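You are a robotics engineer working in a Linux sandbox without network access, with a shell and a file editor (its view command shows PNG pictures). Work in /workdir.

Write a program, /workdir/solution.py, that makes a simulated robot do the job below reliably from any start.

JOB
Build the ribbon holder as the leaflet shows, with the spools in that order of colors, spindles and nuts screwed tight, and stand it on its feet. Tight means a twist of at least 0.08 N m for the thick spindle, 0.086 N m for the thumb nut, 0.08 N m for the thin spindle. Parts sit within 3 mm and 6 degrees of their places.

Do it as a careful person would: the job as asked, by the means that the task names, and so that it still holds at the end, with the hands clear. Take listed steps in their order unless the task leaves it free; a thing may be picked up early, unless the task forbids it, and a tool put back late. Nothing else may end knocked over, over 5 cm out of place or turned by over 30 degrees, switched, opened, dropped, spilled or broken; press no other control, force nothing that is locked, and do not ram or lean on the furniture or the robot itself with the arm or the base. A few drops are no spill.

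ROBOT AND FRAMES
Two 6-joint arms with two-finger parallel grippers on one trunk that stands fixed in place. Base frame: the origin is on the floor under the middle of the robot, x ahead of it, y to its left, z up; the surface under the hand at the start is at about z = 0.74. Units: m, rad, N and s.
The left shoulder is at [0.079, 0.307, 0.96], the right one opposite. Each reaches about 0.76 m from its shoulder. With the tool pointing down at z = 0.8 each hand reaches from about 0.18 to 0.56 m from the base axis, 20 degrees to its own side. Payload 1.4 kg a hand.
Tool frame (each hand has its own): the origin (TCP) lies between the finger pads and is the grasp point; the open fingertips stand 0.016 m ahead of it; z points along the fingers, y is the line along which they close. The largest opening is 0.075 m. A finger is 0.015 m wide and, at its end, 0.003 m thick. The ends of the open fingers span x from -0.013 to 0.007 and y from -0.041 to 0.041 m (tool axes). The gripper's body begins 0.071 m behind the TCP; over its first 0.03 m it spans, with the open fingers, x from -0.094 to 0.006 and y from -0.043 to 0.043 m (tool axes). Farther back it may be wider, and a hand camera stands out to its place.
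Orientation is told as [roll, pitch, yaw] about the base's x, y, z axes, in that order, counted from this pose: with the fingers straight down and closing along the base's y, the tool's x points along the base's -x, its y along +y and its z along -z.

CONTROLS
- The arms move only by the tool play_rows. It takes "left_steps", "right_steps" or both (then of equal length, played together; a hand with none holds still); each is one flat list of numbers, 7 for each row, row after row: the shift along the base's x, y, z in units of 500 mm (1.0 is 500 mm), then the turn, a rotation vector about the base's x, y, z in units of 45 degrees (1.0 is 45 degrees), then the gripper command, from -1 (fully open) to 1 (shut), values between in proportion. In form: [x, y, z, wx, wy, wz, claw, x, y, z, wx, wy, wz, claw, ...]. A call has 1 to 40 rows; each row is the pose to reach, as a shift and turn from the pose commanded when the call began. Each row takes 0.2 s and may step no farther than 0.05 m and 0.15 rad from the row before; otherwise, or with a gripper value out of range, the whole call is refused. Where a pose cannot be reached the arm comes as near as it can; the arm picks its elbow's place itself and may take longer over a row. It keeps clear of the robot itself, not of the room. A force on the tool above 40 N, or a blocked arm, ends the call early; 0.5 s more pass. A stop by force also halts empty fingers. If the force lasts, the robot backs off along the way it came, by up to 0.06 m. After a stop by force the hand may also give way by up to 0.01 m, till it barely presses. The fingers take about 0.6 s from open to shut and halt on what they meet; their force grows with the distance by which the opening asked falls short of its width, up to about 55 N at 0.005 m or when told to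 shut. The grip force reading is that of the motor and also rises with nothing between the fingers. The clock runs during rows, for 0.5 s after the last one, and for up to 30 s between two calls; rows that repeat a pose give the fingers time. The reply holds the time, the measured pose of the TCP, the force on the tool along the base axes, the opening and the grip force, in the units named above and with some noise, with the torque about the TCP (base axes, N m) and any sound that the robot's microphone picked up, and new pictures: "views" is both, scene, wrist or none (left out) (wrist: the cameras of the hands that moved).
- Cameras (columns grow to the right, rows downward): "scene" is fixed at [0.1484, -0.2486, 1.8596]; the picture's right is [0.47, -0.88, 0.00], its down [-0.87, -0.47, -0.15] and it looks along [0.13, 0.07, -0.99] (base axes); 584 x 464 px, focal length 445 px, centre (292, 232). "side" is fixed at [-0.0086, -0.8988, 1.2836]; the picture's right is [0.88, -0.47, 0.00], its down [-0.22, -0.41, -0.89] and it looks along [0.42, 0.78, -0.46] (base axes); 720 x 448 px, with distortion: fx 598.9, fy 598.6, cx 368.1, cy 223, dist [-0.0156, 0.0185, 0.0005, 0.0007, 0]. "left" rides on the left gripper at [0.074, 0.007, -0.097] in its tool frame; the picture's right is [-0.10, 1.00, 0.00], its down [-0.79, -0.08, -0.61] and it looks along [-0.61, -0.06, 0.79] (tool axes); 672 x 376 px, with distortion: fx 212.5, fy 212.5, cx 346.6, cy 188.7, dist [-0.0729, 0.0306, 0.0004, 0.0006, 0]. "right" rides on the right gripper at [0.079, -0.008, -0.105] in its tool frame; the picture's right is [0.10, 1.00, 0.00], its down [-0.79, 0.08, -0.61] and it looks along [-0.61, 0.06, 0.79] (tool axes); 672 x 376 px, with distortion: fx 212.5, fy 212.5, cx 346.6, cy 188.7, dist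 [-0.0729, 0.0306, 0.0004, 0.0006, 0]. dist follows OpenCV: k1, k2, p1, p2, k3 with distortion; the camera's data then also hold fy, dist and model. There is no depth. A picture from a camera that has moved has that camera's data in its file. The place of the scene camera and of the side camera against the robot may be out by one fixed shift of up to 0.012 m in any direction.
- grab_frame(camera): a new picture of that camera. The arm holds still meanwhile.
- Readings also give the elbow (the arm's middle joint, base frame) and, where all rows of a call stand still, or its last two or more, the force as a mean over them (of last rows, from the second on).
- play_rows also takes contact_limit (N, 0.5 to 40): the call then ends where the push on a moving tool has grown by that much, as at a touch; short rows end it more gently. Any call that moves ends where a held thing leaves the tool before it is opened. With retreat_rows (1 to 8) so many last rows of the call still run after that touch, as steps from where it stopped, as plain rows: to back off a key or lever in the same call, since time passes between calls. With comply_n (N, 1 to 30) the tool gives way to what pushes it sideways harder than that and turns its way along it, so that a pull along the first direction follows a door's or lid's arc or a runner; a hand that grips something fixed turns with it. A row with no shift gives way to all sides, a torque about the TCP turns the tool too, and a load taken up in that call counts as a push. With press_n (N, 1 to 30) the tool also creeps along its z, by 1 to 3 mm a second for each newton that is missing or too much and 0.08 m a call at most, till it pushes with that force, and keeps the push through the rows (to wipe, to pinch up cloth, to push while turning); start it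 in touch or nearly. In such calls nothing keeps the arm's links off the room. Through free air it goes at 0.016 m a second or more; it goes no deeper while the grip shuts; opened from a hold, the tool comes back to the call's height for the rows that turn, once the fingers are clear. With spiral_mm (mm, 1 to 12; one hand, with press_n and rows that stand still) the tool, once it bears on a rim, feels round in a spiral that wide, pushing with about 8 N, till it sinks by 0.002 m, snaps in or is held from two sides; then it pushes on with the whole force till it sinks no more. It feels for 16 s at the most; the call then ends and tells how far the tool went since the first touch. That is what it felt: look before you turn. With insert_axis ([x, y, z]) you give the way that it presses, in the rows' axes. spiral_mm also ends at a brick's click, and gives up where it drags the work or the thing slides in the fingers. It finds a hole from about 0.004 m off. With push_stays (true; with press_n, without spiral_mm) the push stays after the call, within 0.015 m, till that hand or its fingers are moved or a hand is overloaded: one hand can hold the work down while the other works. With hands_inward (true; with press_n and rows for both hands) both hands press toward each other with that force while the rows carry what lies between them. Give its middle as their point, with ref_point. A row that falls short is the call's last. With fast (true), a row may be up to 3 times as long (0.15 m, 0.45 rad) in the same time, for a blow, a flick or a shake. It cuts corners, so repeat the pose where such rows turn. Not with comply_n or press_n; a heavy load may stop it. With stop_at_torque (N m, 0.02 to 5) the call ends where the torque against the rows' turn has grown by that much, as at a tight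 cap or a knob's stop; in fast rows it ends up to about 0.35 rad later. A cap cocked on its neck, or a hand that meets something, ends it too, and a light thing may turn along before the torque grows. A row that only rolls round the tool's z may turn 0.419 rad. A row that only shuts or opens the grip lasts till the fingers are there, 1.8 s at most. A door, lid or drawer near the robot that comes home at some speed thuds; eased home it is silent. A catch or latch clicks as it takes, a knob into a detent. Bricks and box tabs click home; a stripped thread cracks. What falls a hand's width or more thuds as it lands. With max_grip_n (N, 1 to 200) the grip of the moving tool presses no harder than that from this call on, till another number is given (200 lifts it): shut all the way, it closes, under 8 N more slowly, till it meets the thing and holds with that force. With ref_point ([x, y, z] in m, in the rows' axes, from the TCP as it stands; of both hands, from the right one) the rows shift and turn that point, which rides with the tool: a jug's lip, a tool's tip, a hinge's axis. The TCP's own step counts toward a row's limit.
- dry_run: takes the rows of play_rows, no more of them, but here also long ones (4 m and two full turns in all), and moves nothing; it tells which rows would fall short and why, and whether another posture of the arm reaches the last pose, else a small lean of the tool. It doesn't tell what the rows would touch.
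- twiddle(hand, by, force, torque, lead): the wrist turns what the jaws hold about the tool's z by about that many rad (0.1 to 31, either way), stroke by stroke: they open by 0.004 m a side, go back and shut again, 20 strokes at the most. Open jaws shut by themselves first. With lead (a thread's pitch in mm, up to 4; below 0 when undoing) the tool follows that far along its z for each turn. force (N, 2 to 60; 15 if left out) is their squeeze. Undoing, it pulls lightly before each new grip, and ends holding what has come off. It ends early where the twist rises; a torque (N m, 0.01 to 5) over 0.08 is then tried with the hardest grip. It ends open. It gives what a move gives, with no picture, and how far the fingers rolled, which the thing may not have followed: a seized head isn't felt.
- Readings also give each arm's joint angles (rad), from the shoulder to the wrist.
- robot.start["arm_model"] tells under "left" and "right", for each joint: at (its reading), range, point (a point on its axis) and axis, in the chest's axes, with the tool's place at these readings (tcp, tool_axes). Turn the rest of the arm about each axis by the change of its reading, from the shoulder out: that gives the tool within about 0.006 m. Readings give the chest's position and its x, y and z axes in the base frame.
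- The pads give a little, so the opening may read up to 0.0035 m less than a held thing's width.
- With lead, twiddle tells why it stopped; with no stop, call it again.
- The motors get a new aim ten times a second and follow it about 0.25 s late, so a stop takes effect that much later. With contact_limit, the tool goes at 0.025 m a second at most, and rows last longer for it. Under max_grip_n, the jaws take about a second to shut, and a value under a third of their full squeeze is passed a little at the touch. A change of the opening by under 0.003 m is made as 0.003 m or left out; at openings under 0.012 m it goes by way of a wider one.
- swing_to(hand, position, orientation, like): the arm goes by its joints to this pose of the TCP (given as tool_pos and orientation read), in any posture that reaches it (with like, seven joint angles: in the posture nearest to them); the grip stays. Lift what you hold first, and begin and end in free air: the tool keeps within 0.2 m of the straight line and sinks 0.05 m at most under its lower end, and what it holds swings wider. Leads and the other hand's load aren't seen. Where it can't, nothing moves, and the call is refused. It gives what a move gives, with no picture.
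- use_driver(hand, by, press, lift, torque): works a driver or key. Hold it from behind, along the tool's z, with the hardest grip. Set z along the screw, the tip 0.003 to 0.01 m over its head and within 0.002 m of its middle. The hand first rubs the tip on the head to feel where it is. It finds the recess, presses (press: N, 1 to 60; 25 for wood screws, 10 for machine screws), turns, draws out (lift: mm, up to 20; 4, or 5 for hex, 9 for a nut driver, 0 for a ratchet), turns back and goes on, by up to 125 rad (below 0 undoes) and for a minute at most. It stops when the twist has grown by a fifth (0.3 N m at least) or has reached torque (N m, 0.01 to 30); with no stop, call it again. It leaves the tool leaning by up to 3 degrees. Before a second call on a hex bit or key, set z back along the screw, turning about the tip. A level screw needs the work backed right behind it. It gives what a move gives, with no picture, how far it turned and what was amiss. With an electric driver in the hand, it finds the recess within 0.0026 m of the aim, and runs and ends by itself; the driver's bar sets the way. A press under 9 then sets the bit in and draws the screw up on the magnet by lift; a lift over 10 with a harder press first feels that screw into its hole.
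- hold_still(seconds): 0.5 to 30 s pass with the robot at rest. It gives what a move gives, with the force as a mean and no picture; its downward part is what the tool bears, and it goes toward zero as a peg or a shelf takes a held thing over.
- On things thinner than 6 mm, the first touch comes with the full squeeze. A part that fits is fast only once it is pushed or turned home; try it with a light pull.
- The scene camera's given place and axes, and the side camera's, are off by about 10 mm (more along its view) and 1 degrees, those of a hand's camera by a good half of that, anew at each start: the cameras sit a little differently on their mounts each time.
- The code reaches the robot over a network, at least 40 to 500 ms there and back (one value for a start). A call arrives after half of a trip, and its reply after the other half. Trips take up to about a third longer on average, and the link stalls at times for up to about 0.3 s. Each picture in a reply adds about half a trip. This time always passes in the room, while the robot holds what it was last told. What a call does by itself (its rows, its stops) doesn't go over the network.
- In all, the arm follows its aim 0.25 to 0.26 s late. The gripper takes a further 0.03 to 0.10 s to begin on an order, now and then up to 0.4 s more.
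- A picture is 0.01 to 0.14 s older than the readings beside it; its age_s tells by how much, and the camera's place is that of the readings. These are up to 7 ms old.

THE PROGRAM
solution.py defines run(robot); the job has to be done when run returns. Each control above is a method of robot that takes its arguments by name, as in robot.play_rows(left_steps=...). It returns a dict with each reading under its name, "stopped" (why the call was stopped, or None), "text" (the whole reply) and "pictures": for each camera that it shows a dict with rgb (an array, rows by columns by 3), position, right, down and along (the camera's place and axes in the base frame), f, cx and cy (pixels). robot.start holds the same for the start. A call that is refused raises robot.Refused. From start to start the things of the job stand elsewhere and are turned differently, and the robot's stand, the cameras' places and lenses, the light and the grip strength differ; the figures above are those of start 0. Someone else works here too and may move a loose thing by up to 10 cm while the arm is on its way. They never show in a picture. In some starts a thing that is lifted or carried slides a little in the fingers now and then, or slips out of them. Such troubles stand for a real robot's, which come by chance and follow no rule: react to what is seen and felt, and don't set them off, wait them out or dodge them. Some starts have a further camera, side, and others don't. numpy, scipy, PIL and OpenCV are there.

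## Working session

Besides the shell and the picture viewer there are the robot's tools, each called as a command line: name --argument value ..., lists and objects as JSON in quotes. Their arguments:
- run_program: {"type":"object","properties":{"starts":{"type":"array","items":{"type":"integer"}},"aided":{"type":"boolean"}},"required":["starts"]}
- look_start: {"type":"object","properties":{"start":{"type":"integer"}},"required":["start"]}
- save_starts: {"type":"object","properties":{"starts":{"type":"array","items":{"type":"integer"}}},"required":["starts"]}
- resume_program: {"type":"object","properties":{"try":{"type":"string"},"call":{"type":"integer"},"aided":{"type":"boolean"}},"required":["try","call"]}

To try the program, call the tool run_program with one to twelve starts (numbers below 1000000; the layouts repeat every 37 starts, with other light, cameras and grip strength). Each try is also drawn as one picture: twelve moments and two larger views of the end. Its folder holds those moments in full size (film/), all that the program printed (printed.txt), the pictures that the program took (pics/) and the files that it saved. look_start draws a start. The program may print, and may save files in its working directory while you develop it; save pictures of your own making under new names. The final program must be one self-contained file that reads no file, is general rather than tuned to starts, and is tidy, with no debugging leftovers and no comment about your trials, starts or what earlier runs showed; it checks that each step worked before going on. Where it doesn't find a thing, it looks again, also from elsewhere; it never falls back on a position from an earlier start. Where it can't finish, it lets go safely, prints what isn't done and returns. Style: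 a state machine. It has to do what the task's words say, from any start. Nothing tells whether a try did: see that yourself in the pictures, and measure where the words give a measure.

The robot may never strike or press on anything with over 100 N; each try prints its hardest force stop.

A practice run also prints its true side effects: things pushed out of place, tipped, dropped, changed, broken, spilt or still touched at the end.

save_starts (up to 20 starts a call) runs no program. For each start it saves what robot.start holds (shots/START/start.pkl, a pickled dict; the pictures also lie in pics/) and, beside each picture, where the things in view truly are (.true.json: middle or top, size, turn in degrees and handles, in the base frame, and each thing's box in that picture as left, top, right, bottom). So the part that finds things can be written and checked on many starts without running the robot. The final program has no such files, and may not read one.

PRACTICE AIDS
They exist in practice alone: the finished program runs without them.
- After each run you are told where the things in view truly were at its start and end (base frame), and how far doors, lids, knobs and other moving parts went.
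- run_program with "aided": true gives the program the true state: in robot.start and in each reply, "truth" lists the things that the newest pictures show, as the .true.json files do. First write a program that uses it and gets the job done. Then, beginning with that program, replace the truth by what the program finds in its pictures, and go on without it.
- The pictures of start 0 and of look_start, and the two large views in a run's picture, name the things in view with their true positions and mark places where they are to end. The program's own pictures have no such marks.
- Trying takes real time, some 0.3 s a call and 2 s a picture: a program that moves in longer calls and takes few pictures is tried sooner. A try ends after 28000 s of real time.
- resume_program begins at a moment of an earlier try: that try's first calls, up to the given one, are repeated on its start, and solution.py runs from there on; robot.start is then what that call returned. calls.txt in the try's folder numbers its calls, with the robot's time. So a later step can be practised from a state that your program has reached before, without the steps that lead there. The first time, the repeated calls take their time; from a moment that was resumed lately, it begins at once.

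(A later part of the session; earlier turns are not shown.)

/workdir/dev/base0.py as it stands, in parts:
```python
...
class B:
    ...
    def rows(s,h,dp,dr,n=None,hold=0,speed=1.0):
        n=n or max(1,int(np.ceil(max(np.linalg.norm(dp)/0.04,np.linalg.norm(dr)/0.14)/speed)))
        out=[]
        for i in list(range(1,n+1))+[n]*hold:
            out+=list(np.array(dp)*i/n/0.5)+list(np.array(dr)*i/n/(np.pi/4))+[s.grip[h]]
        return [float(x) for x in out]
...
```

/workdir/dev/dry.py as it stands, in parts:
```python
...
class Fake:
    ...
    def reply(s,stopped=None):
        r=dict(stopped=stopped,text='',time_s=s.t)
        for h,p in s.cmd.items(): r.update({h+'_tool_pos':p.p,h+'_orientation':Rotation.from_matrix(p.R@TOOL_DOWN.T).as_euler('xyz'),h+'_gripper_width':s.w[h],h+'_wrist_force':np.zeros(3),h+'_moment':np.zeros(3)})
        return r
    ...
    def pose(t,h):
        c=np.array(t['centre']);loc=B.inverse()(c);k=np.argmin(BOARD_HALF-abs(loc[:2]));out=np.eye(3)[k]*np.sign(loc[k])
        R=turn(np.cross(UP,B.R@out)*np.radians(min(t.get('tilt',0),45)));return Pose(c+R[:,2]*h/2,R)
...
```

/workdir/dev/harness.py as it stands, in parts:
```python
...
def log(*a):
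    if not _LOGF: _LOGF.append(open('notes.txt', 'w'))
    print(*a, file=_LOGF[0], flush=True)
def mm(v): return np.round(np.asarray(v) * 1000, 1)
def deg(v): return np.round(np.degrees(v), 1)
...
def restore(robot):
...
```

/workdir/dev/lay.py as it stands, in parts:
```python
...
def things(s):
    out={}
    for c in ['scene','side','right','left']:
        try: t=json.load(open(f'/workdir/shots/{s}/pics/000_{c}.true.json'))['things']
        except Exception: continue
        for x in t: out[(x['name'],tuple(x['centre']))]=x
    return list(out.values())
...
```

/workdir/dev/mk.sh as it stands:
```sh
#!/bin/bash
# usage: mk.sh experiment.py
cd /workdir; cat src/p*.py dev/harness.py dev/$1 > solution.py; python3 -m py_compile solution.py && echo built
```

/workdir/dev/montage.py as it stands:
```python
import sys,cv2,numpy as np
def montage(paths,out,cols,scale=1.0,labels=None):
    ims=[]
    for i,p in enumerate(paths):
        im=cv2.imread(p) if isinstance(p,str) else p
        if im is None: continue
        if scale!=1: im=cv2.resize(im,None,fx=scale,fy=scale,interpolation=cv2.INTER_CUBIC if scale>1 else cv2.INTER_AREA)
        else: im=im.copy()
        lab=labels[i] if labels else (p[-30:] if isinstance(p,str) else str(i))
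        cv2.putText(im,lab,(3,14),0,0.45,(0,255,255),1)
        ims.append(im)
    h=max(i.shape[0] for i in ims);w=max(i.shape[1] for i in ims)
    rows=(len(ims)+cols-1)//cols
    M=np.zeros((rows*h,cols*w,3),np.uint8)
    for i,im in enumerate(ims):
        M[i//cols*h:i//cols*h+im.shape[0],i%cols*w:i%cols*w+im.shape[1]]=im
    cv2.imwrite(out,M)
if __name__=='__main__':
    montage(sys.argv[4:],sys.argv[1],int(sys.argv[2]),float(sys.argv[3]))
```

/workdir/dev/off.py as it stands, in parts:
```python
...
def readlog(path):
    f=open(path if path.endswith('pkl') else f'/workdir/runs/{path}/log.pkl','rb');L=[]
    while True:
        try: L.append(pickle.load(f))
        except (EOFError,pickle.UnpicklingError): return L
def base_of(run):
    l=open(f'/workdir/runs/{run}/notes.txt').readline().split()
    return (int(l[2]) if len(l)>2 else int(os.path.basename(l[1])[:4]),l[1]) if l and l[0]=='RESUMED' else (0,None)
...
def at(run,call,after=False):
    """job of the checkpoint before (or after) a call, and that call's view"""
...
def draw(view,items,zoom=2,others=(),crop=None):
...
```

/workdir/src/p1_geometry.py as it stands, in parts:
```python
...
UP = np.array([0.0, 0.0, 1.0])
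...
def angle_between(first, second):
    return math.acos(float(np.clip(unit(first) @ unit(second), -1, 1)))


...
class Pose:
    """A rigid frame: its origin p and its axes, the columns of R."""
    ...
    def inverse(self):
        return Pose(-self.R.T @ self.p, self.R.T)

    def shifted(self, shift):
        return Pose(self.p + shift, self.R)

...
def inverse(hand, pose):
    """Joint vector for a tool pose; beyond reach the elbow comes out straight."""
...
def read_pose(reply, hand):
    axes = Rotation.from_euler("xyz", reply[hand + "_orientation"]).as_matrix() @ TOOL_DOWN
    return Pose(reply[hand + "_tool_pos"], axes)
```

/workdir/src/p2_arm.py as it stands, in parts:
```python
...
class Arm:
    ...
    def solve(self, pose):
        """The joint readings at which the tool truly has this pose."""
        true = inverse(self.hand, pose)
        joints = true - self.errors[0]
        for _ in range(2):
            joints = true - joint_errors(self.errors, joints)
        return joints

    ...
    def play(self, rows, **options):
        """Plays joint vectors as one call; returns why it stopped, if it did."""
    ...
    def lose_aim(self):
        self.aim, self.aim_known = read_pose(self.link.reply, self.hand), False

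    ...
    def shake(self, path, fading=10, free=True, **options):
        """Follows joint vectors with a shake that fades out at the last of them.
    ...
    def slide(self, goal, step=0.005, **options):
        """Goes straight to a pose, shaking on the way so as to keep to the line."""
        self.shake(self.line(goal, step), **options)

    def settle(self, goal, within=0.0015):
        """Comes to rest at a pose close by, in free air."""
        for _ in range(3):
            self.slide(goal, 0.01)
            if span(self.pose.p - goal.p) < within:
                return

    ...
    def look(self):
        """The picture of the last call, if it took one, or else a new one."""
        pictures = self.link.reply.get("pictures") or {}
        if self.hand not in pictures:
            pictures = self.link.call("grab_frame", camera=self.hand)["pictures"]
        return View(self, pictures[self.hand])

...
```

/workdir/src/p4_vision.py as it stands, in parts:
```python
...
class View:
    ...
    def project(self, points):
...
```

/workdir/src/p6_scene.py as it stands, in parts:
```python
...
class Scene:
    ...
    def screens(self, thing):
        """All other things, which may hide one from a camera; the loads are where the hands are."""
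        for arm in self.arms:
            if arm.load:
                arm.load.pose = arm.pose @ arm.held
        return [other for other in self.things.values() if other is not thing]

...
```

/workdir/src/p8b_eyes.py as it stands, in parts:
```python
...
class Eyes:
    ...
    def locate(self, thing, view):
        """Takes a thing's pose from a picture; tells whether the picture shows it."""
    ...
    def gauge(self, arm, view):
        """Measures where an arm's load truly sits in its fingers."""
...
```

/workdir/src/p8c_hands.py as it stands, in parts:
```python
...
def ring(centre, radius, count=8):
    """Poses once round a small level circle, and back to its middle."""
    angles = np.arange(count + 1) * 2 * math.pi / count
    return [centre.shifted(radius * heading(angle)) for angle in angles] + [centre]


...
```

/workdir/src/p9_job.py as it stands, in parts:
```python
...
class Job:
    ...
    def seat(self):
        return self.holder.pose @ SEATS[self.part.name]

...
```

```bash
cd /workdir/runs; show(){ echo "---- $1"; grep -v -E "^ +(File|~|\^|try:|drive|else:|out =|raise|self\.|arm\.|if |return|\(self)|Traceback|SAYS \['taken" $1/notes.txt | tail -n $2 | cut -c1-230; }; show 029_start0 14; show 029_start2 22; show 029_start3 8;  show 029_start5 5; show 029_start22 12; show 029_start8 4
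```

```text
---- 029_start0
GAP thick -0.0023434458025398557
=== call 152 time 468.7 cpu 56 NEXT place_holder ['thin']
=== call 152 time 468.7 cpu 56 NEXT take_part ['thin']
  [155] locate r thin True [ 291.1 -468.6  762.3] yaw -1.2 tilt [-0.3  0.8] 0.82/98 TRUE [ 301 -468  822] y-91.0 t0
  [157] grip r thin t 483.0 [ 290.4 -470.1  862.2] yaw -106.3 tilt [-0.2  0.7] roll -98.1 aim-p [ 0.9 -0.4  0. ] open 12.8 F [ 0.5 -0.6 -0.1] Mz -0.04
=== call 158 time 485.1 cpu 57 NEXT start_thread ['thin']
  [160] gauge thin [-2.3 -0.7 99.6] axis [ 0.0005  0.0026 -1.    ] 0.86/71 0.82/71
  [160] locate r threaded panel True [ 410.9 -166.5  760.1] yaw -6.2 tilt [-0.1  0.7] 0.79/229 TRUE [ 420 -165  755] y-96.0 t0
  [161] settled [-0.3  0.3 -2.3] [-0.2  0.1  0. ]
  [163] stroke False t 510.8 [ 426.5 -124.4  867.7] yaw 94.6 tilt [0.3 0.1] roll 107.9 aim-p [ -1.8  -0.9 -14.4] open 12.8 F [-0.8 -1.5  3.9] Mz 0.04
=== call 163 time 510.8 cpu 59 NEXT try_thread ['thin']
  [165] lift 0.3 0.88/118
<run_path>.Trouble: the thread of the thin didn't take

---- 029_start2
  [85] let go t 295.7 [330.   76.1 776.8] yaw -15.0 tilt [0.2 0. ] roll -104.7 aim-p [ 0.4  0.  -3.7] open 45.8 F [-1.5 -3.5  0.8] Mz 0.01
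  [89] locate r threaded panel True [476.    0.4 763. ] yaw -0.7 tilt [-0.1 -0.3] 0.98/152 TRUE [485  10 755] y-90.0 t0
  [96] dragged threaded panel [ 341.  -104.6  763. ] yaw -0.7 tilt [0. 0.] guess [368.9 -84.8 763. ] yaw -0.7 tilt [-0.1 -0.3]
  [99] locate r threaded panel True [377.  -83.5 764.2] yaw -1.1 tilt [-0.  -0.4] 0.98/147 TRUE [388 -74 755] y-90.0 t0
  [106] dragged threaded panel [ 347.  -113.5  764.2] yaw -1.1 tilt [0. 0.] guess [371.1 -87.9 764.2] yaw -1.1 tilt [-0.  -0.4]
  [109] locate r threaded panel True [377.1 -83.5 764.2] yaw -1.2 tilt [ 0.1 -0.3] 0.92/151 TRUE [388 -75 755] y-90.0 t0
  [116] dragged threaded panel [ 347.1 -113.5  764.2] yaw -1.2 tilt [0. 0.] guess [371.2 -88.1 764.2] yaw -1.2 tilt [ 0.1 -0.3]
  [119] locate r threaded panel True [376.7 -83.7 764.2] yaw -1.0 tilt [ 0.1 -0.4] 0.95/151 TRUE [388 -75 755] y-90.0 t0
  [126] dragged threaded panel [346.7 -98.7 764.2] yaw -1.0 tilt [0. 0.] guess [370.9 -83.6 764.2] yaw -1.0 tilt [ 0.1 -0.4]
  [129] locate r threaded panel True [376.7 -84.  764.4] yaw -1.0 tilt [ 0.  -0.4] 0.97/151 TRUE [387 -75 755] y-90.0 t0
  [136] dragged threaded panel [346.7 -99.  764.4] yaw -1.0 tilt [0. 0.] guess [370.5 -84.9 764.4] yaw -1.0 tilt [ 0.  -0.4]
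  [139] locate r threaded panel True [376.8 -84.2 764.3] yaw -1.1 tilt [ 0.1 -0.4] 0.93/151 TRUE [387 -75 755] y-90.0 t0
  [146] dragged threaded panel [346.8 -99.2 764.3] yaw -1.1 tilt [0. 0.] guess [370.6 -85.5 764.3] yaw -1.1 tilt [ 0.1 -0.4]
  [149] locate r threaded panel True [376.1 -83.9 764.3] yaw -1.0 tilt [ 0.1 -0.3] 0.95/152 TRUE [387 -75 755] y-90.0 t0
  [156] dragged threaded panel [346.1 -98.9 764.3] yaw -1.0 tilt [0. 0.] guess [370.  -84.2 764.3] yaw -1.0 tilt [ 0.1 -0.3]
  [159] locate r threaded panel True [376.7 -84.1 764.4] yaw -1.0 tilt [ 0.1 -0.4] 0.93/152 TRUE [387 -75 755] y-90.0 t0
  [166] dragged threaded panel [346.7 -99.1 764.4] yaw -1.0 tilt [0. 0.] guess [370.7 -84.5 764.4] yaw -1.0 tilt [ 0.1 -0.4]
  [169] locate r threaded panel True [376.8 -84.1 764.4] yaw -1.0 tilt [ 0.1 -0.4] 0.95/152 TRUE [387 -75 755] y-90.0 t0
  [176] dragged threaded panel [346.8 -99.1 764.4] yaw -1.0 tilt [0. 0.] guess [371.2 -84.9 764.4] yaw -1.0 tilt [ 0.1 -0.4]
  [179] locate r threaded panel True [376.2 -84.5 764.6] yaw -1.0 tilt [ 0.  -0.4] 0.95/152 TRUE [387 -75 755] y-90.0 t0
<run_path>.Trouble: the holder won't go to its place

---- 029_start3
  [84] locate r threaded panel True [423.6   2.7 760. ] yaw -21.1 tilt [0.2 0.4] 0.12/113 0.43/150 0.92/138 TRUE [427  11 755] y-110.0 t0
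  [91] dragged threaded panel [363.6 -57.3 760. ] yaw -21.1 tilt [0. 0.] guess [386.5 -35.7 760. ] yaw -21.1 tilt [0.2 0.4]
  [94] locate r threaded panel True [402.2 -18.8 760. ] yaw -22.2 tilt [ 0.1 -0. ] 0.90/106 TRUE [406 -11 755] y-112.0 t0
  [101] dragged threaded panel [357.2 -48.8 760. ] yaw -22.2 tilt [0. 0.] guess [383.9 -29.8 760. ] yaw -22.2 tilt [ 0.1 -0. ]
  [104] locate r threaded panel True [396.9 -22.2 760. ] yaw -23.0 tilt [ 0.1 -0.1] 0.89/111 TRUE [401 -15 755] y-113.0 t0
   [108] SAYS ['stops so far: 1, the hardest at 40 N', 'stopped in row 4 (right hand): the force on the tool passed its limit at 40 N (the readings are from after the stop); the commanded pose is now the measured one']
<run_path>.Trouble: the right arm was stopped: stopped in row 4 (right hand): the force on the tool passed its limit at 40 N (the readings are from after the stop); the commanded pose is now the measured one

---- 029_start5
  [116] dragged threaded panel [310.8 -67.9 762.8] yaw -2.1 tilt [0. 0.] guess [332.8 -44.2 762.8] yaw -2.1 tilt [ 0.  -0.4]
  [119] locate r threaded panel True [340.4 -38.3 762.5] yaw -2.0 tilt [ 0.1 -0.4] 0.97/146 TRUE [352 -42 755] y-92.0 t0
   [123] SAYS ['stops so far: 1, the hardest at 40 N', 'stopped in row 4 (right hand): the force on the tool passed its limit at 40 N (the readings are from after the stop); the commanded pose is now the measured one']
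<run_path>.Trouble: the right arm was stopped: stopped in row 4 (right hand): the force on the tool passed its limit at 40 N (the readings are from after the stop); the commanded pose is now the measured one

---- 029_start22
  [115] locate r threaded panel True [384.5 -63.4 759.2] yaw 0.1 tilt [-0.1  0. ] 0.95/101 TRUE [387 -54 755] y-88.0 t0
  [122] dragged threaded panel [369.5 -93.4 759.2] yaw 0.1 tilt [0. 0.] guess [384.9 -69.  759.2] yaw 0.1 tilt [-0.1  0. ]
  [125] locate r threaded panel True [384.2 -63.8 759.1] yaw 0.1 tilt [-0.1  0.1] 0.90/100 TRUE [387 -54 755] y-88.0 t0
  [132] dragged threaded panel [369.2 -93.8 759.1] yaw 0.1 tilt [0. 0.] guess [383.3 -69.  759.1] yaw 0.1 tilt [-0.1  0.1]
  [135] locate r threaded panel True [384.4 -63.7 759.4] yaw 0.1 tilt [-0.1  0. ] 0.94/100 TRUE [387 -54 755] y-88.0 t0
  [142] dragged threaded panel [369.4 -93.7 759.4] yaw 0.1 tilt [0. 0.] guess [384.2 -68.9 759.4] yaw 0.1 tilt [-0.1  0. ]
  [145] locate r threaded panel True [384.7 -64.3 759.3] yaw 0.0 tilt [-0.  0.] 0.90/100 TRUE [387 -54 755] y-88.0 t0
  [152] dragged threaded panel [369.7 -94.3 759.3] yaw 0.0 tilt [0. 0.] guess [383.  -69.2 759.3] yaw 0.0 tilt [-0.  0.]
  [155] locate r threaded panel True [384.8 -64.7 759. ] yaw -0.0 tilt [-0.1  0. ] 0.91/101 TRUE [387 -54 755] y-88.0 t0
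   [159] SAYS ['stops so far: 1, the hardest at 40 N', 'stopped in row 4 (right hand): the force on the tool passed its limit at 40 N (the readings are from after the stop); the commanded pose is now the measured one']
<run_path>.Trouble: the right arm was stopped: stopped in row 4 (right hand): the force on the tool passed its limit at 40 N (the readings are from after the stop); the commanded pose is now the measured one

---- 029_start8
  [75] locate l threaded panel True [528.   88.  760.9] yaw 1.5 tilt [-0.3  0.6] 0.82/554 0.58/8029 0.95/108 TRUE [537  69 755] y-91.0 t0
    goal, in_way = plan_slide(self.scene, self.holder, unfitness, yaws)
<run_path>.Trouble: there is no place on the board at which the holder can be worked on
```

```bash
cd /workdir/dev; cat > calls.py <<'EOF'
import sys; sys.path.insert(0,'/workdir/dev')
from off import *
def calls(run,a,b,hand='right'):
    L=readlog(run);base,_=base_of(run)
    for i in range(a,b+1):
        if not 0<=i-base<len(L): continue
        n,k,r=L[i-base]
        if 'left_tool_pos' not in r: print(i,n,r.get('text','')[:80]);continue
        p=read_pose(r,hand);rows=np.reshape(k.get(hand+'_steps',[]),(-1,7))
        print(i,n[:4],len(rows),'last',mm(rows[-1,:3]*.5) if len(rows) else '','t',r['time_s'],'p',mm(p.p),'lean %.0f'%deg(angle_between(p.axis,-UP)),'q',np.round(inverse(hand,p),2),'F',r[hand+'_wrist_force'],'w',mm(r[hand+'_gripper_width']),(r['stopped'] or '')[:30])
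if __name__=='__main__': calls(sys.argv[1],int(sys.argv[2]),int(sys.argv[3]),*sys.argv[4:])
EOF
python3 calls.py 029_start3 95 108; python3 calls.py 029_start22 146 159
```

```text
95 play 1 last [-0. -0.  0.] t 307.2 p [417.5 -60.9 860.7] lean 3 q [ 0.47  0.62  1.5   1.   -0.05  1.76] F [0.6, -0.3, -0.2] w 50.0 
96 play 2 last [-19.2  56.4 -45.9] t 308.3 p [394.4  -9.2 816.8] lean 3 q [ 0.6   0.74  1.48  0.92 -0.05  1.76] F [-3.1, -1.7, -0.6] w 50.0 
97 play 10 last [  0.1   0.1 -27.1] t 311.0 p [397.4  -6.1 788.3] lean 3 q [ 0.6   0.79  1.51  0.81 -0.05  1.76] F [-2.3, -0.5, -0.6] w 50.0 
98 play 8 last [  1.2   1.2 -24.5] t 313.2 p [397.6  -4.7 780.5] lean 3 q [ 0.6   0.82  1.5   0.81 -0.05  1.76] F [-1.1, -2.6, 8.8] w 49.8 
99 play 8 last [-45.2 -30.3  -1.2] t 315.5 p [381.3 -15.  783.8] lean 9 q [ 0.6   0.66  1.8   0.54 -0.05  1.77] F [1.8, 0.9, 4.9] w 49.8 
100 play 9 last [27.  19.4 25.5] t 318.0 p [380.8 -15.5 785.4] lean 9 q [ 0.6   0.65  1.8   0.54 -0.05  1.77] F [-0.6, -0.3, 0.0] w 50.0 
101 play 7 last [-0.6 -0.6 32.8] t 320.1 p [380.8 -16.5 816.4] lean 9 q [ 0.6   0.59  1.76  0.65 -0.05  1.77] F [-1.0, -0.2, -0.8] w 50.0 
102 play 1 last [ 0. -0.  0.] t 321.2 p [380.9 -16.6 816.5] lean 9 q [ 0.6   0.59  1.76  0.65 -0.05  1.77] F [0.2, -1.4, 0.4] w 75.0 
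103 play 4 last [ 35.3 -38.6  43.6] t 322.7 p [418.9 -51.5 869.4] lean 5 q [ 0.49  0.59  1.51  0.97 -0.05  1.77] F [-3.6, -2.3, -1.2] w 75.0 
104 play 12 last [-0. -0.  0.] t 325.8 p [417.7 -53.8 863.5] lean 3 q [ 0.49  0.62  1.49  1.   -0.04  1.78] F [0.2, 1.1, -0.4] w 75.0 
105 play 1 last [ 0.  0. -0.] t 327.2 p [417.7 -53.8 863.5] lean 3 q [ 0.49  0.62  1.49  1.   -0.04  1.78] F [1.3, 1.0, 0.0] w 50.0 
106 play 2 last [-23.3  46.6 -48.1] t 328.3 p [393.6  -6.9 824.7] lean 3 q [ 0.61  0.71  1.51  0.89 -0.04  1.78] F [-0.5, 0.4, 2.0] w 50.0 
107 play 10 last [  0.1   0.1 -27.1] t 331.0 p [393.5  -6.4 792.3] lean 3 q [ 0.61  0.76  1.55  0.79 -0.04  1.78] F [-0.2, -0.2, -0.4] w 50.0 
108 play 8 last [  0.6  -0.9 -28.9] t 332.4 p [393.5  -5.4 781.5] lean 3 q [ 0.61  0.8   1.53  0.79 -0.04  1.79] F [-0.6, 0.9, 1.2] w 50.0 stopped in row 4 (right hand):
146 play 1 last [-0. -0. -0.] t 410.1 p [420.4 -80.  859.4] lean 2 q [ 0.44  0.6   1.54  0.98 -0.02  1.72] F [1.1, 0.5, -1.3] w 50.0 
147 play 2 last [-36.5  33.9 -47.4] t 411.3 p [384.2 -45.4 823. ] lean 2 q [ 0.55  0.6   1.69  0.82 -0.02  1.81] F [-1.2, -0.5, 1.2] w 50.0 
148 play 10 last [  0.3   0.2 -27.2] t 414.0 p [383.5 -46.8 785.5] lean 2 q [ 0.55  0.66  1.75  0.7  -0.02  1.83] F [-0.1, 0.9, 0.8] w 50.0 
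149 play 8 last [  0.3   0.2 -24.6] t 416.3 p [383.3 -45.2 778.5] lean 2 q [ 0.55  0.69  1.74  0.69 -0.03  1.83] F [-0.1, -1.7, 8.9] w 50.0 
150 play 6 last [-13.9 -30.7  -0.7] t 418.3 p [382.7 -51.7 781.2] lean 8 q [ 0.52  0.61  1.89  0.52 -0.08  1.8 ] F [-1.3, 2.5, 5.0] w 50.0 
151 play 8 last [12.5 25.4 25.6] t 420.6 p [382.5 -51.6 784.8] lean 8 q [ 0.52  0.61  1.88  0.54 -0.08  1.8 ] F [0.4, 0.7, -0.8] w 50.0 
152 play 7 last [-0.5 -0.1 34.9] t 422.7 p [382.1 -51.6 821.2] lean 8 q [ 0.52  0.53  1.84  0.66 -0.08  1.8 ] F [-1.2, -0.6, 0.9] w 50.0 
153 play 1 last [-0.  0. -0.] t 423.8 p [382.2 -51.7 821.2] lean 8 q [ 0.52  0.53  1.84  0.66 -0.08  1.8 ] F [-0.9, -1.0, 0.0] w 74.9 
154 play 2 last [ 36.5 -29.6  38.5] t 425.1 p [427.6 -74.1 871.2] lean 6 q [ 0.44  0.56  1.56  0.93 -0.03  1.73] F [-2.9, -1.9, 1.2] w 74.9 
155 play 12 last [0. 0. 0.] t 428.2 p [418.9 -81.1 856.9] lean 2 q [ 0.44  0.59  1.55  0.97 -0.02  1.72] F [1.3, 0.6, 0.0] w 74.9 
156 play 1 last [-0. -0. -0.] t 429.9 p [418.9 -81.1 856.9] lean 2 q [ 0.44  0.6   1.55  0.98 -0.02  1.72] F [0.3, 0.3, -0.8] w 50.0 
157 play 2 last [-35.1  34.  -46.6] t 431.1 p [383.2 -49.2 819.6] lean 2 q [ 0.55  0.6   1.71  0.81 -0.02  1.81] F [0.9, -0.2, 1.3] w 50.0 
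158 play 10 last [  0.3   0.2 -27.2] t 433.8 p [383.3 -47.9 786. ] lean 2 q [ 0.55  0.66  1.76  0.7  -0.02  1.83] F [-1.4, -0.6, 0.8] w 50.0 
159 play 8 last [  0.5   0.5 -25. ] t 435.2 p [383.8 -47.3 779.8] lean 2 q [ 0.55  0.68  1.75  0.69 -0.02  1.83] F [-0.3, 0.9, 0.9] w 50.0 stopped in row 4 (right hand):
```

```bash
cd /workdir/runs; show(){ echo "---- $1"; grep -v -E "^ +(File|~|\^|try:|drive|else:|out =|raise|self\.|arm\.|if |return|\(self)|Traceback|SAYS \['taken" $1/notes.txt | tail -n $2 | cut -c1-230; }; show 029_start7 9; python3 ../dev/calls.py 029_start7 409 415; show 029_start32 14; grep -c stroke 029_start7/notes.txt; grep -E "NEXT" 029_start7/notes.txt | cut -c1-70 | head -n 14
```

```text
---- 029_start7
=== call 402 time 893.5 cpu 72 NEXT take_part ['rail']
  [405] locate r rail True [ 264.5 -324.6  757.9] yaw 0.2 tilt [-0.4  0.6] 0.85/91 TRUE [ 268 -326  815] y-90.0 t0
  [407] grip r rail t 906.3 [ 265.3 -325.4  858. ] yaw -74.6 tilt [-0.4  0.7] roll -96.7 aim-p [ 0.6 -0.9 -0.1] open 12.7 F [ 0.3 -0.6  0.6] Mz 0.01
=== call 408 time 908.4 cpu 72 NEXT push_in ['rail']
  [410] gauge rail [ 4.4 -0.3 97.7] axis [ 0.0104  0.003  -0.9999] 0.52/60 0.69/70
  [410] locate r threaded panel True [307.8 -80.6 760.1] yaw -29.8 tilt [0.4 0.5] 0.75/305 TRUE [312 -83 755] y-120.0 t0
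  [411] settled [-0.9 -1.1 -1.5] [-0.1  0.2  0.1]
<run_path>.Trouble: the rail didn't go into its place

409 play 20 last [ 18.9 257.1  -6.5] t 914.8 p [284.6 -69.6 890.3] lean 1 q [ 0.93  0.21  1.95  0.96 -0.01 -1.63] F [-0.2, -0.1, 2.2] w 12.7 
410 play 12 last [ 0. -0.  0.] t 917.9 p [283.9 -68.8 882.5] lean 1 q [ 0.93  0.23  1.97  0.93 -0.01 -1.62] F [1.2, 0.5, 0.5] w 12.7 
411 play 12 last [-5.6  3.3 -1.8] t 921.4 p [278.1 -66.9 879.7] lean 1 q [ 0.95  0.22  1.99  0.92 -0.   -1.6 ] F [1.0, 0.9, -0.2] w 12.7 
412 play 13 last [  0.2   0.7 -23.8] t 924.6 p [277.1 -67.  867.7] lean 1 q [ 0.96  0.24  2.02  0.86  0.   -1.59] F [-2.0, -0.8, 6.6] w 12.4 
413 play 16 last [ 0. -0.  0.] t 928.5 p [277.1 -67.4 867.7] lean 2 q [ 0.96  0.23  2.03  0.86  0.   -1.59] F [-1.9, -2.0, 6.0] w 12.4 
414 play 16 last [0. 0. 0.] t 932.4 p [277.7 -67.1 868. ] lean 1 q [ 0.96  0.24  2.02  0.86  0.   -1.59] F [-1.6, -0.1, 6.8] w 12.4 
415 play 16 last [0. 0. 0.] t 936.2 p [278.1 -67.  868. ] lean 1 q [ 0.96  0.24  2.02  0.86  0.   -1.6 ] F [-1.3, -1.5, 7.4] w 12.4 
---- 029_start32
  [252] gauge rail [-1.3  0.4 99.9] axis [-0.0202  0.0007 -0.9998] 0.75/59 0.68/56
  [252] locate r threaded panel True [ 369.4 -232.3  761. ] yaw -0.6 tilt [0.3 0.3] 0.84/282 TRUE [ 365 -231  755] y-90.0 t0
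  [253] settled [-1.1  0.   0.3] [-0.1  0.   0.1]
  [256] felt in [ -0.9  -1.4 -11. ]
  [259] let go t 724.2 [ 339.9 -236.4  860.6] yaw -60.6 tilt [0.8 0.3] roll -97.3 aim-p [ 0.9 -0.1 -0.9] open 25.5 F [-1.  -1.2 -0.1] Mz 0.01
=== call 260 time 726.7 cpu 61 NEXT check_part ['rail']
  [263] locate r threaded panel True [ 368.7 -232.8  760.8] yaw -0.1 tilt [0.2 0.3] 0.80/289 TRUE [ 364 -232  755] y-90.0 t0
  [263] height rail 1.9 0.85/91
GAP rail 0.0019498260425052615
=== call 263 time 732.1 cpu 61 NEXT place_holder ['pink']
=== call 263 time 732.1 cpu 61 NEXT take_part ['pink']
  [266] locate r pink True [352.3  -3.7 769. ] yaw 0.0 tilt [0. 0.]  TRUE [347  -3 759] y152.0 t0
<run_path>.Trouble: the fingers missed the pink

22
=== call 73 time 239.1 cpu 52 NEXT place_holder ['thick']
=== call 126 time 362.6 cpu 56 NEXT take_part ['thick']
=== call 136 time 378.1 cpu 56 NEXT start_thread ['thick']
=== call 141 time 399.1 cpu 57 NEXT try_thread ['thick']
=== call 145 time 406.5 cpu 58 NEXT tighten ['thick']
=== call 207 time 567.4 cpu 59 NEXT check_part ['thick']
=== call 210 time 573.7 cpu 60 NEXT place_holder ['thin']
=== call 225 time 604.1 cpu 61 NEXT take_part ['thin']
=== call 231 time 618.9 cpu 61 NEXT start_thread ['thin']
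=== call 236 time 643.6 cpu 63 NEXT try_thread ['thin']
=== call 239 time 649.1 cpu 64 NEXT tighten ['thin']
=== call 301 time 803.8 cpu 66 NEXT check_part ['thin']
=== call 304 time 810.6 cpu 66 NEXT place_holder ['rail']
=== call 402 time 893.5 cpu 72 NEXT take_part ['rail']
```

```bash
cd /workdir/dev; cat > /tmp/v.py <<'EOF'
import sys; sys.path.insert(0,'/workdir/dev')
from off import *
job,v=at('029_start7',410);a=job.right;th=a.load;O=job.scene.screens(th)
p0=a.pose@a.held;print(mm(a.held.p));job.eyes.gauge(a,v);p1=a.pose@a.held;print(mm(a.held.p))
ims=[draw(v,[],6,crop=None)[700:1300,1750:2350],draw(v,[(th,p0)],6,O)[700:1300,1750:2350],draw(v,[(th,p1)],6,O)[700:1300,1750:2350]]
c=v.project(p1((0,0,0.05)));print(c)
x,y=(c*5).astype(int)
ims=[draw(v,it,5,O)[y-420:y+380,x-230:x+230] for it in ([],[(th,p0)],[(th,p1)])]
cv2.imwrite('/tmp/a.png',np.hstack(ims))
EOF
python3 /tmp/v.py
```

```text
[ -1.5   0.  100.1]
[ 4.4 -0.3 97.7]
[345.7329 150.8359]
```

View /tmp/a.png

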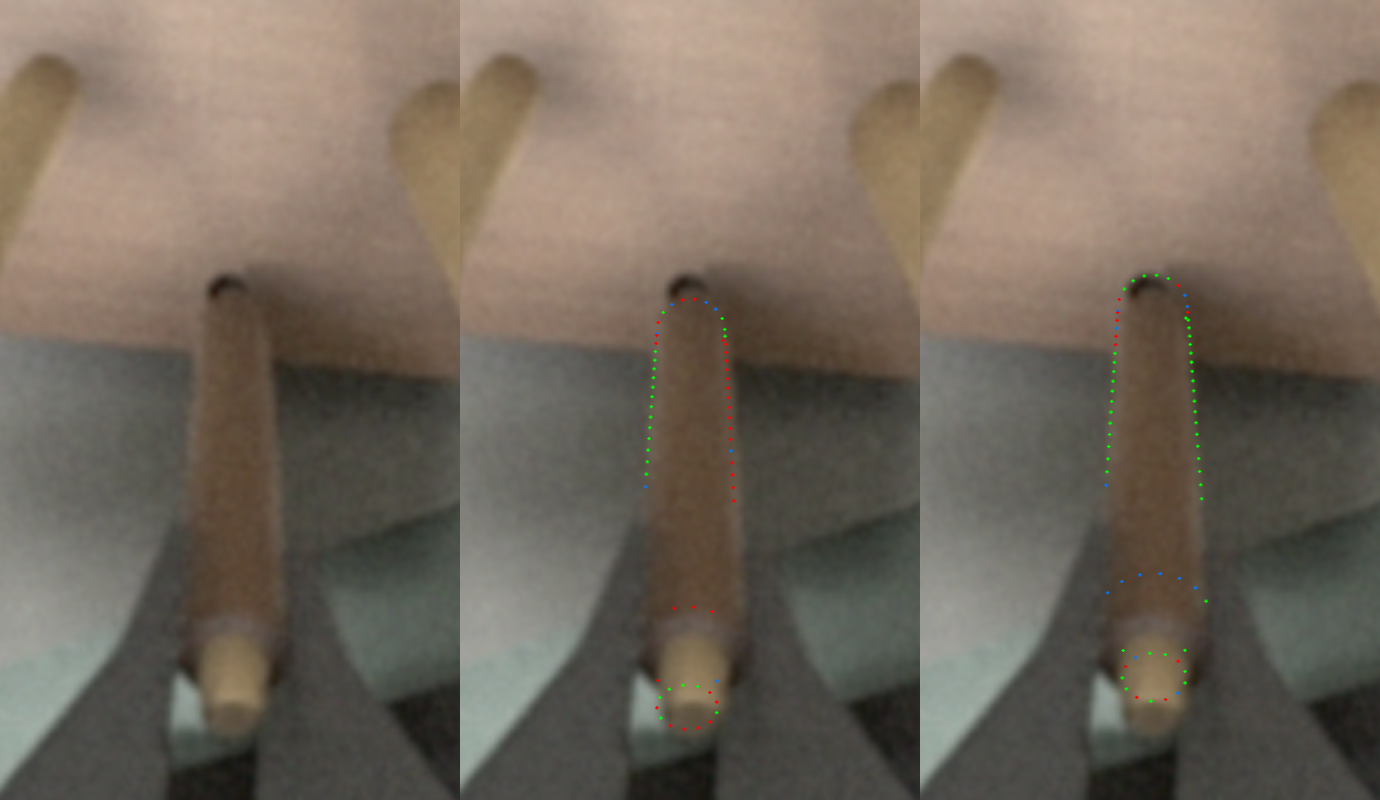

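```bash
cd /workdir/dev; cat > sink.py <<'EOF'
import re,sys,glob
def nums(s): return [float(x) for x in re.findall(r'-?\d+\.?\d*',s)]
for f in sorted(sum([glob.glob('/workdir/runs/%s*/notes.txt'%a) for a in sys.argv[1:]],[])):
    L=open(f).read().split('\n')
    for i,l in enumerate(L):
        if 'NEXT start_thread' in l:
            g=h=None;zs=[];lift='';name=l.split('[')[1][1:-2]
            for m in L[i+1:]:
                if 'NEXT' in m and 'try_thread' not in m and 'tighten' not in m: break
                if ' gauge ' in m: g=nums(m.split('[')[2])
                if 'locate r threaded' in m and not zs: h=nums(m.split('[')[2])
                if ' stroke ' in m and g: zs.append(nums(m.split('[')[2])[2]-g[2]-h[2]-(132 if 'nut' in name else 0))
                if ' lift ' in m: lift=m.split('lift')[1].split()[0]
            print(f.split('/')[3],name,g and g[:3],'lift',lift,'above home',' '.join('%.1f'%z for z in zs))
EOF
python3 sink.py 026 027 028 029
```

```text
026_start0 thin [-2.6, -0.6, 100.2] lift  above home 4.5
027_start0 thin [-2.8, -0.2, 101.6] lift 9.3 above home 3.7 -5.2 -5.5 -5.6 -5.0 -5.8 -4.4 -4.9 -5.7 -2.5 -5.2
029_start0 thick [-3.0, -0.2, 100.1] lift 7.9 above home 5.3 -4.2 -4.9 -5.5 -4.8 -4.4 -4.5 -4.0 -4.3 -0.5 -3.6
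029_start0 thin [-2.3, -0.7, 99.6] lift 0.3 above home 8.0
029_start11 thick [-3.1, 0.7, 99.6] lift 11.2 above home 5.6 -3.2 -3.6 -3.3 -4.0 -3.2 -2.7 -3.3 -3.0 -0.1 -5.1
029_start11 thin [-1.2, -0.2, 100.1] lift 10.2 above home 2.2 -2.8 -2.5 -3.3 -3.0 -3.0 -4.0 -2.9 -3.0 -0.9 -3.8
029_start11 nut 1 [-4.0, 0.3, 6.1] lift  above home 4.1
029_start32 thick [-3.3, -0.1, 98.9] lift 10.3 above home 5.9 -1.1 -2.0 -1.9 -2.0 -2.5 -2.3 -3.0 -2.8 -0.2 -2.0
029_start32 thin [-2.0, -0.2, 100.3] lift 9.2 above home 3.6 -1.9 -0.9 -0.7 -1.3 -0.8 -0.8 -1.1 0.2 0.7 -1.6
029_start7 thick [-0.5, -0.3, 98.8] lift 13.2 above home 5.8 -0.8 -0.9 -1.1 -0.3 -0.6 -0.9 -0.1 -0.7 1.5 -3.0
029_start7 thin [-0.8, -0.1, 99.8] lift 7.2 above home 2.2 -1.3 0.2 -1.6 0.1 0.0 0.8 1.5 -1.6 2.7 -1.7
```

```bash
cd /workdir/dev; grep GAP ../runs/029_start11/notes.txt | tr '\n' ' '; cat > y2.py <<'EOF'
def experiment(robot):
    job=restore(robot);arm=job.right;up=UP;dowel=0.0105
    def spiral(touch):
        arm.slide(touch.shifted(-0.003*up),0.003,fading=3,free=False)
        s=arm.play([arm.aimed_joints]*2,press_n=8,spiral_mm=9);arm.lose_aim()
    def light(touch):
        arm.slide(touch.shifted(-0.005*up),0.003,fading=3,free=False)
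        goal=touch.shifted((arm.pose.p[2]-touch.p[2]-0.005)*up)
        for radius in (0.003,0.006,0.009):
            if touch.p[2]-arm.pose.p[2]>0.003: return
            arm.shake([arm.solve(p) for p in ring(goal,radius,int(6+radius*2000))],fading=3,free=False);log('   r',radius,mm(arm.pose.p-touch.p))
    def heavy(touch):
        arm.slide(touch.shifted(-0.009*up),0.003,fading=3,free=False)
        goal=touch.shifted((arm.pose.p[2]-touch.p[2]-0.009)*up)
        for radius in (0.006,0.012,0.018):
            if touch.p[2]-arm.pose.p[2]>0.004: return
            arm.shake([arm.solve(p) for p in ring(goal,radius,int(6+radius*1000))],fading=3,free=False);log('   r',radius,mm(arm.pose.p-touch.p))
    for method in (spiral,light,heavy):
        for off in ((0,0),(3.5,0),(-3.5,0),(0,3.5),(0,-3.5)):
            arm.slide(arm.pose.shifted((0.885-arm.pose.p[2])*up),0.005,fading=4)
            job.eyes.locate(job.holder,arm.look())
            home=Pose(job.seat.p-arm.pose.R@arm.held.p,arm.pose.R) if off==(0,0) and method is spiral else Pose(job.seat.p-home.R@arm.held.p,home.R)
            touch=home.shifted(dowel*up+np.array([*off,0])/1000);arm.settle(touch.shifted(0.008*up));t=job.link.reply['time_s']
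            try: method(touch)
            except Trouble as e: log('T',e)
            log('RESULT',method.__name__,off,mm(arm.pose.p-touch.p),'dt %.0f'%(job.link.reply['time_s']-t))
EOF
./mk.sh y2.py; ls ../runs/029_start7/ck | tail -n 1; echo "/workdir/runs/029_start7/ck/$(ls ../runs/029_start7/ck | tail -n 1) 411" > resume.txt
```

```text
GAP thick 0.00044524538398875473 GAP thin 0.000586776862538212 GAP rail 0.0010009109541681796 GAP pink 0.003690212534593225 GAP orange -0.0016941238689799289 GAP teal 0.000374343703114487 GAP blue 0.001046136606738145 GAP purple -0.000783450253091608 GAP red -0.00039893241011249156 GAP yellow 0.0002766272361450165 GAP green 0.0019163541657702672 GAP plain panel 0.002140058684866947 built
0408_push_in_00908.4_0.266_0.443.pkl
```

resume_program --try "029_start7" --call 411 --aided true

```text
start 7: the program ran to its end; ended at 1140 s after 65 calls; force stops 0; side effects: ribbon rail is still touched; picture: runs/030_start7/film.png
truly, at the start (base frame, m): threaded end panel middle [0.379, 0.034, 0.755], turned -90.0 degrees; broad ribbon spool middle [0.504, 0.245, 0.765], turned -93.0 degrees; broad ribbon spool middle [0.544, 0.158, 0.765], turned -166.0 degrees; broad ribbon spool middle [0.35, 0.387, 0.765], turned 130.0 degrees; narrow ribbon spool middle [0.27, 0.063, 0.759], turned -109.0 degrees; narrow ribbon spool middle [0.446, 0.392, 0.759], turned 67.0 degrees; narrow ribbon spool middle [0.379, 0.168, 0.759], turned 155.0 degrees; narrow ribbon spool middle [0.195, 0.378, 0.756], turned 37.0 degrees; narrow ribbon spool middle [0.351, 0.252, 0.759], turned 73.0 degrees; cross rail middle [0.268, -0.326, 0.815], turned -90.0 degrees; plain end panel middle [0.398, -0.267, 0.794], turned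 -90.0 degrees; thick spindle middle [0.268, -0.226, 0.822], turned -90.0 degrees; thumb nut middle [0.241, -0.097, 0.757], turned 177.0 degrees; thin spindle middle [0.268, -0.276, 0.822], turned -90.0 degrees; thumb nut middle [0.469, -0.174, 0.757], turned 113.0 degrees; ribbon holder project board middle [0.394, 0.033, 0.752], turned -90.0 degrees
truly, at the end (base frame, m): threaded end panel middle [0.313, -0.083, 0.755], turned -120.0 degrees; broad ribbon spool middle [0.504, 0.245, 0.765], turned -93.0 degrees; broad ribbon spool middle [0.544, 0.158, 0.765], turned -166.0 degrees; broad ribbon spool middle [0.35, 0.387, 0.765], turned 130.0 degrees; narrow ribbon spool middle [0.27, 0.063, 0.759], turned -109.0 degrees; narrow ribbon spool middle [0.446, 0.392, 0.759], turned 67.0 degrees; narrow ribbon spool middle [0.379, 0.168, 0.759], turned 155.0 degrees; narrow ribbon spool middle [0.195, 0.378, 0.756], turned 36.0 degrees; narrow ribbon spool middle [0.351, 0.252, 0.759], turned 73.0 degrees; cross rail middle [0.284, -0.073, 0.823], turned -42.0 degrees; plain end panel middle [0.398, -0.267, 0.794], turned -90.0 degrees; thick spindle middle [0.3, -0.122, 0.82], turned -125.0 degrees; thumb nut middle [0.451, -0.101, 0.757], turned -108.0 degrees; thin spindle middle [0.34, -0.053, 0.82], turned -62.0 degrees; thumb nut middle [0.469, -0.174, 0.757], turned 113.0 degrees; ribbon holder project board middle [0.395, 0.034, 0.752], turned -90.0 degrees
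```

```bash
cd /workdir/runs; grep -E "RESULT|  r |^T" 030_start7/notes.txt | cut -c1-120; grep SAYS 030_start7/notes.txt | grep -v taken | cut -c1-330 | head -n 5
```

```text
RESULT spiral (0, 0) [ 5.8  4.8 -6.7] dt 20
RESULT spiral (3.5, 0) [ 6.5  5.9 -6.4] dt 20
RESULT spiral (-3.5, 0) [ 5.9  5.8 -6.5] dt 20
RESULT spiral (0, 3.5) [ 5.4  6.2 -6.8] dt 20
RESULT spiral (0, -3.5) [ 6.1  6.  -7. ] dt 20
RESULT light (0, 0) [ 0.1  0.7 -4.3] dt 3
RESULT light (3.5, 0) [-0.2  0.4 -5.8] dt 2
RESULT light (-3.5, 0) [-1.3 -1.1 -5.9] dt 2
RESULT light (0, 3.5) [-0.   0.5 -5.5] dt 2
RESULT light (0, -3.5) [-0.4 -1.1 -4.4] dt 2
RESULT heavy (0, 0) [-0.4 -1.7 -6. ] dt 3
RESULT heavy (3.5, 0) [ 0.3  0.4 -6.4] dt 3
RESULT heavy (-3.5, 0) [-1.5 -1.  -5.9] dt 3
RESULT heavy (0, 3.5) [-1.1 -0.1 -6.6] dt 3
RESULT heavy (0, -3.5) [-1.8 -1.9 -6.3] dt 3
   [416] SAYS ['the right tool went since the first touch: [0.0036, 0.0022, -0.0001]']
   [421] SAYS ['the right tool went since the first touch: [0.0036, 0.0025, -0.0002]']
   [426] SAYS ['the right tool went since the first touch: [0.0038, 0.0021, -0.0002]']
   [431] SAYS ['the right tool went since the first touch: [0.0036, 0.0026, -0.0003]']
   [436] SAYS ['the right tool went since the first touch: [0.0038, 0.0021, -0.0003]']
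```

```bash
cd /workdir/runs; grep -E "locate|RESULT" 030_start7/notes.txt | cut -c1-150 | sed -n '1,2p;11,14p;21,22p'; python3 ../dev/calls.py 030_start7 412 416 | cut -c1-170;  python3 ../dev/calls.py 030_start7 437 441 | cut -c1-170; cd ../dev; python3 - <<'EOF'
from off import *
L=readlog('030_start7')
for i,(n,k,r) in enumerate(L):
    t=[x for x in r.get('truth') or [] if 'rail' in x['name']]
    if t and i<45: print(411+i,t[0]['centre'],t[0].get('tilt'),mm(r['right_tool_pos']))
EOF
```

```text
  [413] locate r threaded panel True [308.  -80.8 760.2] yaw -29.8 tilt [0.4 0.4] 0.77/320 TRUE [312 -83 755] y-120.0 t0
RESULT spiral (0, 0) [ 5.8  4.8 -6.7] dt 20
  [438] locate r threaded panel True [308.3 -80.1 760.8] yaw -29.0 tilt [0.5 0.4] 0.70/310 TRUE [313 -83 755] y-120.0 t0
RESULT light (0, 0) [ 0.1  0.7 -4.3] dt 3
  [442] locate r threaded panel True [308.2 -80.9 760.2] yaw -30.0 tilt [0.3 0.5] 0.77/314 TRUE [313 -83 755] y-120.0 t0
RESULT light (3.5, 0) [-0.2  0.4 -5.8] dt 2
  [458] locate r threaded panel True [308.6 -80.8 760.3] yaw -30.0 tilt [0.3 0.4] 0.75/313 TRUE [313 -83 755] y-120.0 t0
RESULT heavy (0, 0) [-0.4 -1.7 -6. ] dt 3
412 play 7 last [-0.  -0.   7.7] t 923.5 p [278.  -66.3 887.7] lean 1 q [ 0.96  0.21  1.96  0.95 -0.   -1.6 ] F [-1.1, 0.1, 0.4] w 12.7 
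413 grab_frame taken
414 play 12 last [ 6.6 -2.  -6. ] t 927.1 p [285.1 -68.2 881.4] lean 1 q [ 0.94  0.23  1.97  0.92 -0.   -1.61] F [0.8, 1.1, -0.7] w 12.7 
415 play 8 last [ -0.2   0.  -10.9] t 929.4 p [283.4 -70.1 872. ] lean 1 q [ 0.94  0.24  2.    0.89 -0.   -1.62] F [-1.2, -0.9, -0.9] w 12.7 
416 play 2 last [ 0. -0. -0.] t 947.4 p [290.4 -63.4 867.1] lean 1 q [ 0.94  0.28  1.97  0.88  0.01 -1.61] F [-4.9, -0.9, 12.0] w 12.7 
437 play 10 last [-0.1 -0.1 21.2] t 1057.1 p [293.3 -61.2 868.8] lean 1 q [ 0.93  0.29  1.95  0.89 -0.01 -1.63] F [0.7, 0.2, -0.2] w 12.7 
438 grab_frame taken
439 play 13 last [-8.6 -6.7 13.5] t 1060.6 p [283.5 -67.9 882.3] lean 1 q [ 0.94  0.23  1.97  0.93 -0.01 -1.62] F [-1.1, -0.7, -0.3] w 12.7 
440 play 9 last [  0.5   0.  -13. ] t 1063.2 p [284.9 -67.1 870. ] lean 1 q [ 0.94  0.25  1.99  0.88 -0.   -1.62] F [-0.6, -1.3, -0.7] w 12.7 
441 play 9 last [ 0.1  0.7 18.3] t 1065.7 p [284.8 -67.3 887.6] lean 1 q [ 0.94  0.22  1.96  0.94 -0.01 -1.62] F [-0.8, -1.2, -1.7] w 12.7 
411 [0.282, -0.067, 0.834] 0 [278.2 -66.8 879.8]
412 [0.282, -0.067, 0.842] 0 [278.  -66.3 887.7]Traceback (most recent call last):
  File "<stdin>", line 5, in <module>
KeyError: 'right_tool_pos'
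```

```bash
cd /workdir/dev; grep -h -E "locate r (thick|thin|rail)" ../runs/02[6-9]*/notes.txt | cut -c1-130; cat > /tmp/v.py <<'EOF'
import sys; sys.path.insert(0,'/workdir/dev')
from off import *
ims=[]
for run,call,name in (('029_start7',405,'rail'),('029_start7',228,'thin')):
    job,v=at(run,call);th=job.things[name];O=job.scene.screens(th);p0=th.pose
    job.eyes.locate(th,v);p1=th.pose;print(mm(p0.p),mm(p1.p))
    x,y=(v.project(p1((0,0,0.07)))*5).astype(int)
    ims+=[draw(v,it,5,O)[y-330:y+420,x-170:x+170] for it in ([],[(th,p1)])]
cv2.imwrite('/tmp/a.png',np.hstack(ims))
EOF
python3 /tmp/v.py
```

```text
  [149] locate r thin True [ 291.  -467.5  762.1] yaw -1.2 tilt [-0.3  0.4] 0.87/98 TRUE [ 301 -468  822] y-91.0 t0
  [149] locate r thin True [ 290.5 -467.3  762.2] yaw -1.2 tilt [-0.2  0.6] 0.87/98 TRUE [ 301 -468  822] y-91.0 t0
  [230] locate r rail True [ 291.2 -515.3  761.8] yaw -1.2 tilt [ 0.1 -0.1] 0.76/91 TRUE [ 300 -518  815] y-91.0 t0
  [75] locate r thick True [ 292.9 -418.4  762.1] yaw -1.2 tilt [-0.1  0.6] 0.86/663 0.58/8404 0.83/108 TRUE [ 302 -418  822] y-91
  [155] locate r thin True [ 291.1 -468.6  762.3] yaw -1.2 tilt [-0.3  0.8] 0.82/98 TRUE [ 301 -468  822] y-91.0 t0
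  [75] locate r thick True [ 300.  -457.7  761.1] yaw 1.4 tilt [-0.4  0.9] 0.69/645 0.49/7785 0.92/107 TRUE [ 318 -457  822] y-88.
  [155] locate r thin True [ 300.  -505.2  761.2] yaw 1.4 tilt [-0.2  0.8] 0.93/98 TRUE [ 320 -507  822] y-88.0 t0
  [236] locate r rail True [ 301.7 -554.8  761.1] yaw 1.4 tilt [-0.9  1. ] 0.64/91 TRUE [ 322 -557  815] y-88.0 t0
  [81] locate r thick True [ 244.2 -480.   762.2] yaw -3.7 tilt [-0.4  0.5] 0.78/611 0.65/8308 0.79/107 TRUE [ 241 -478  822] y-93
  [166] locate r thin True [ 241.3 -529.2  762.3] yaw -3.7 tilt [0.  0.4] 0.79/99 TRUE [ 239 -528  822] y-93.0 t0
  [247] locate r rail True [ 238.4 -577.8  762. ] yaw -3.7 tilt [0.3 0.5] 0.68/91 TRUE [ 236 -578  815] y-93.0 t0
  [131] locate r thick True [ 263.6 -225.4  759.1] yaw 0.2 tilt [-0.3  0.7] 0.75/108 TRUE [ 268 -226  822] y-90.0 t0
  [228] locate r thin True [ 263.7 -274.4  758.3] yaw 0.1 tilt [-1.1  0.4] 0.69/98 TRUE [ 268 -276  822] y-90.0 t0
  [405] locate r rail True [ 264.5 -324.6  757.9] yaw 0.2 tilt [-0.4  0.6] 0.85/91 TRUE [ 268 -326  815] y-90.0 t0
[ 265.  -323.8  758. ] [ 264.5 -324.6  757.9]
[ 264.8 -273.8  758.4] [ 263.7 -274.4  758.3]
```

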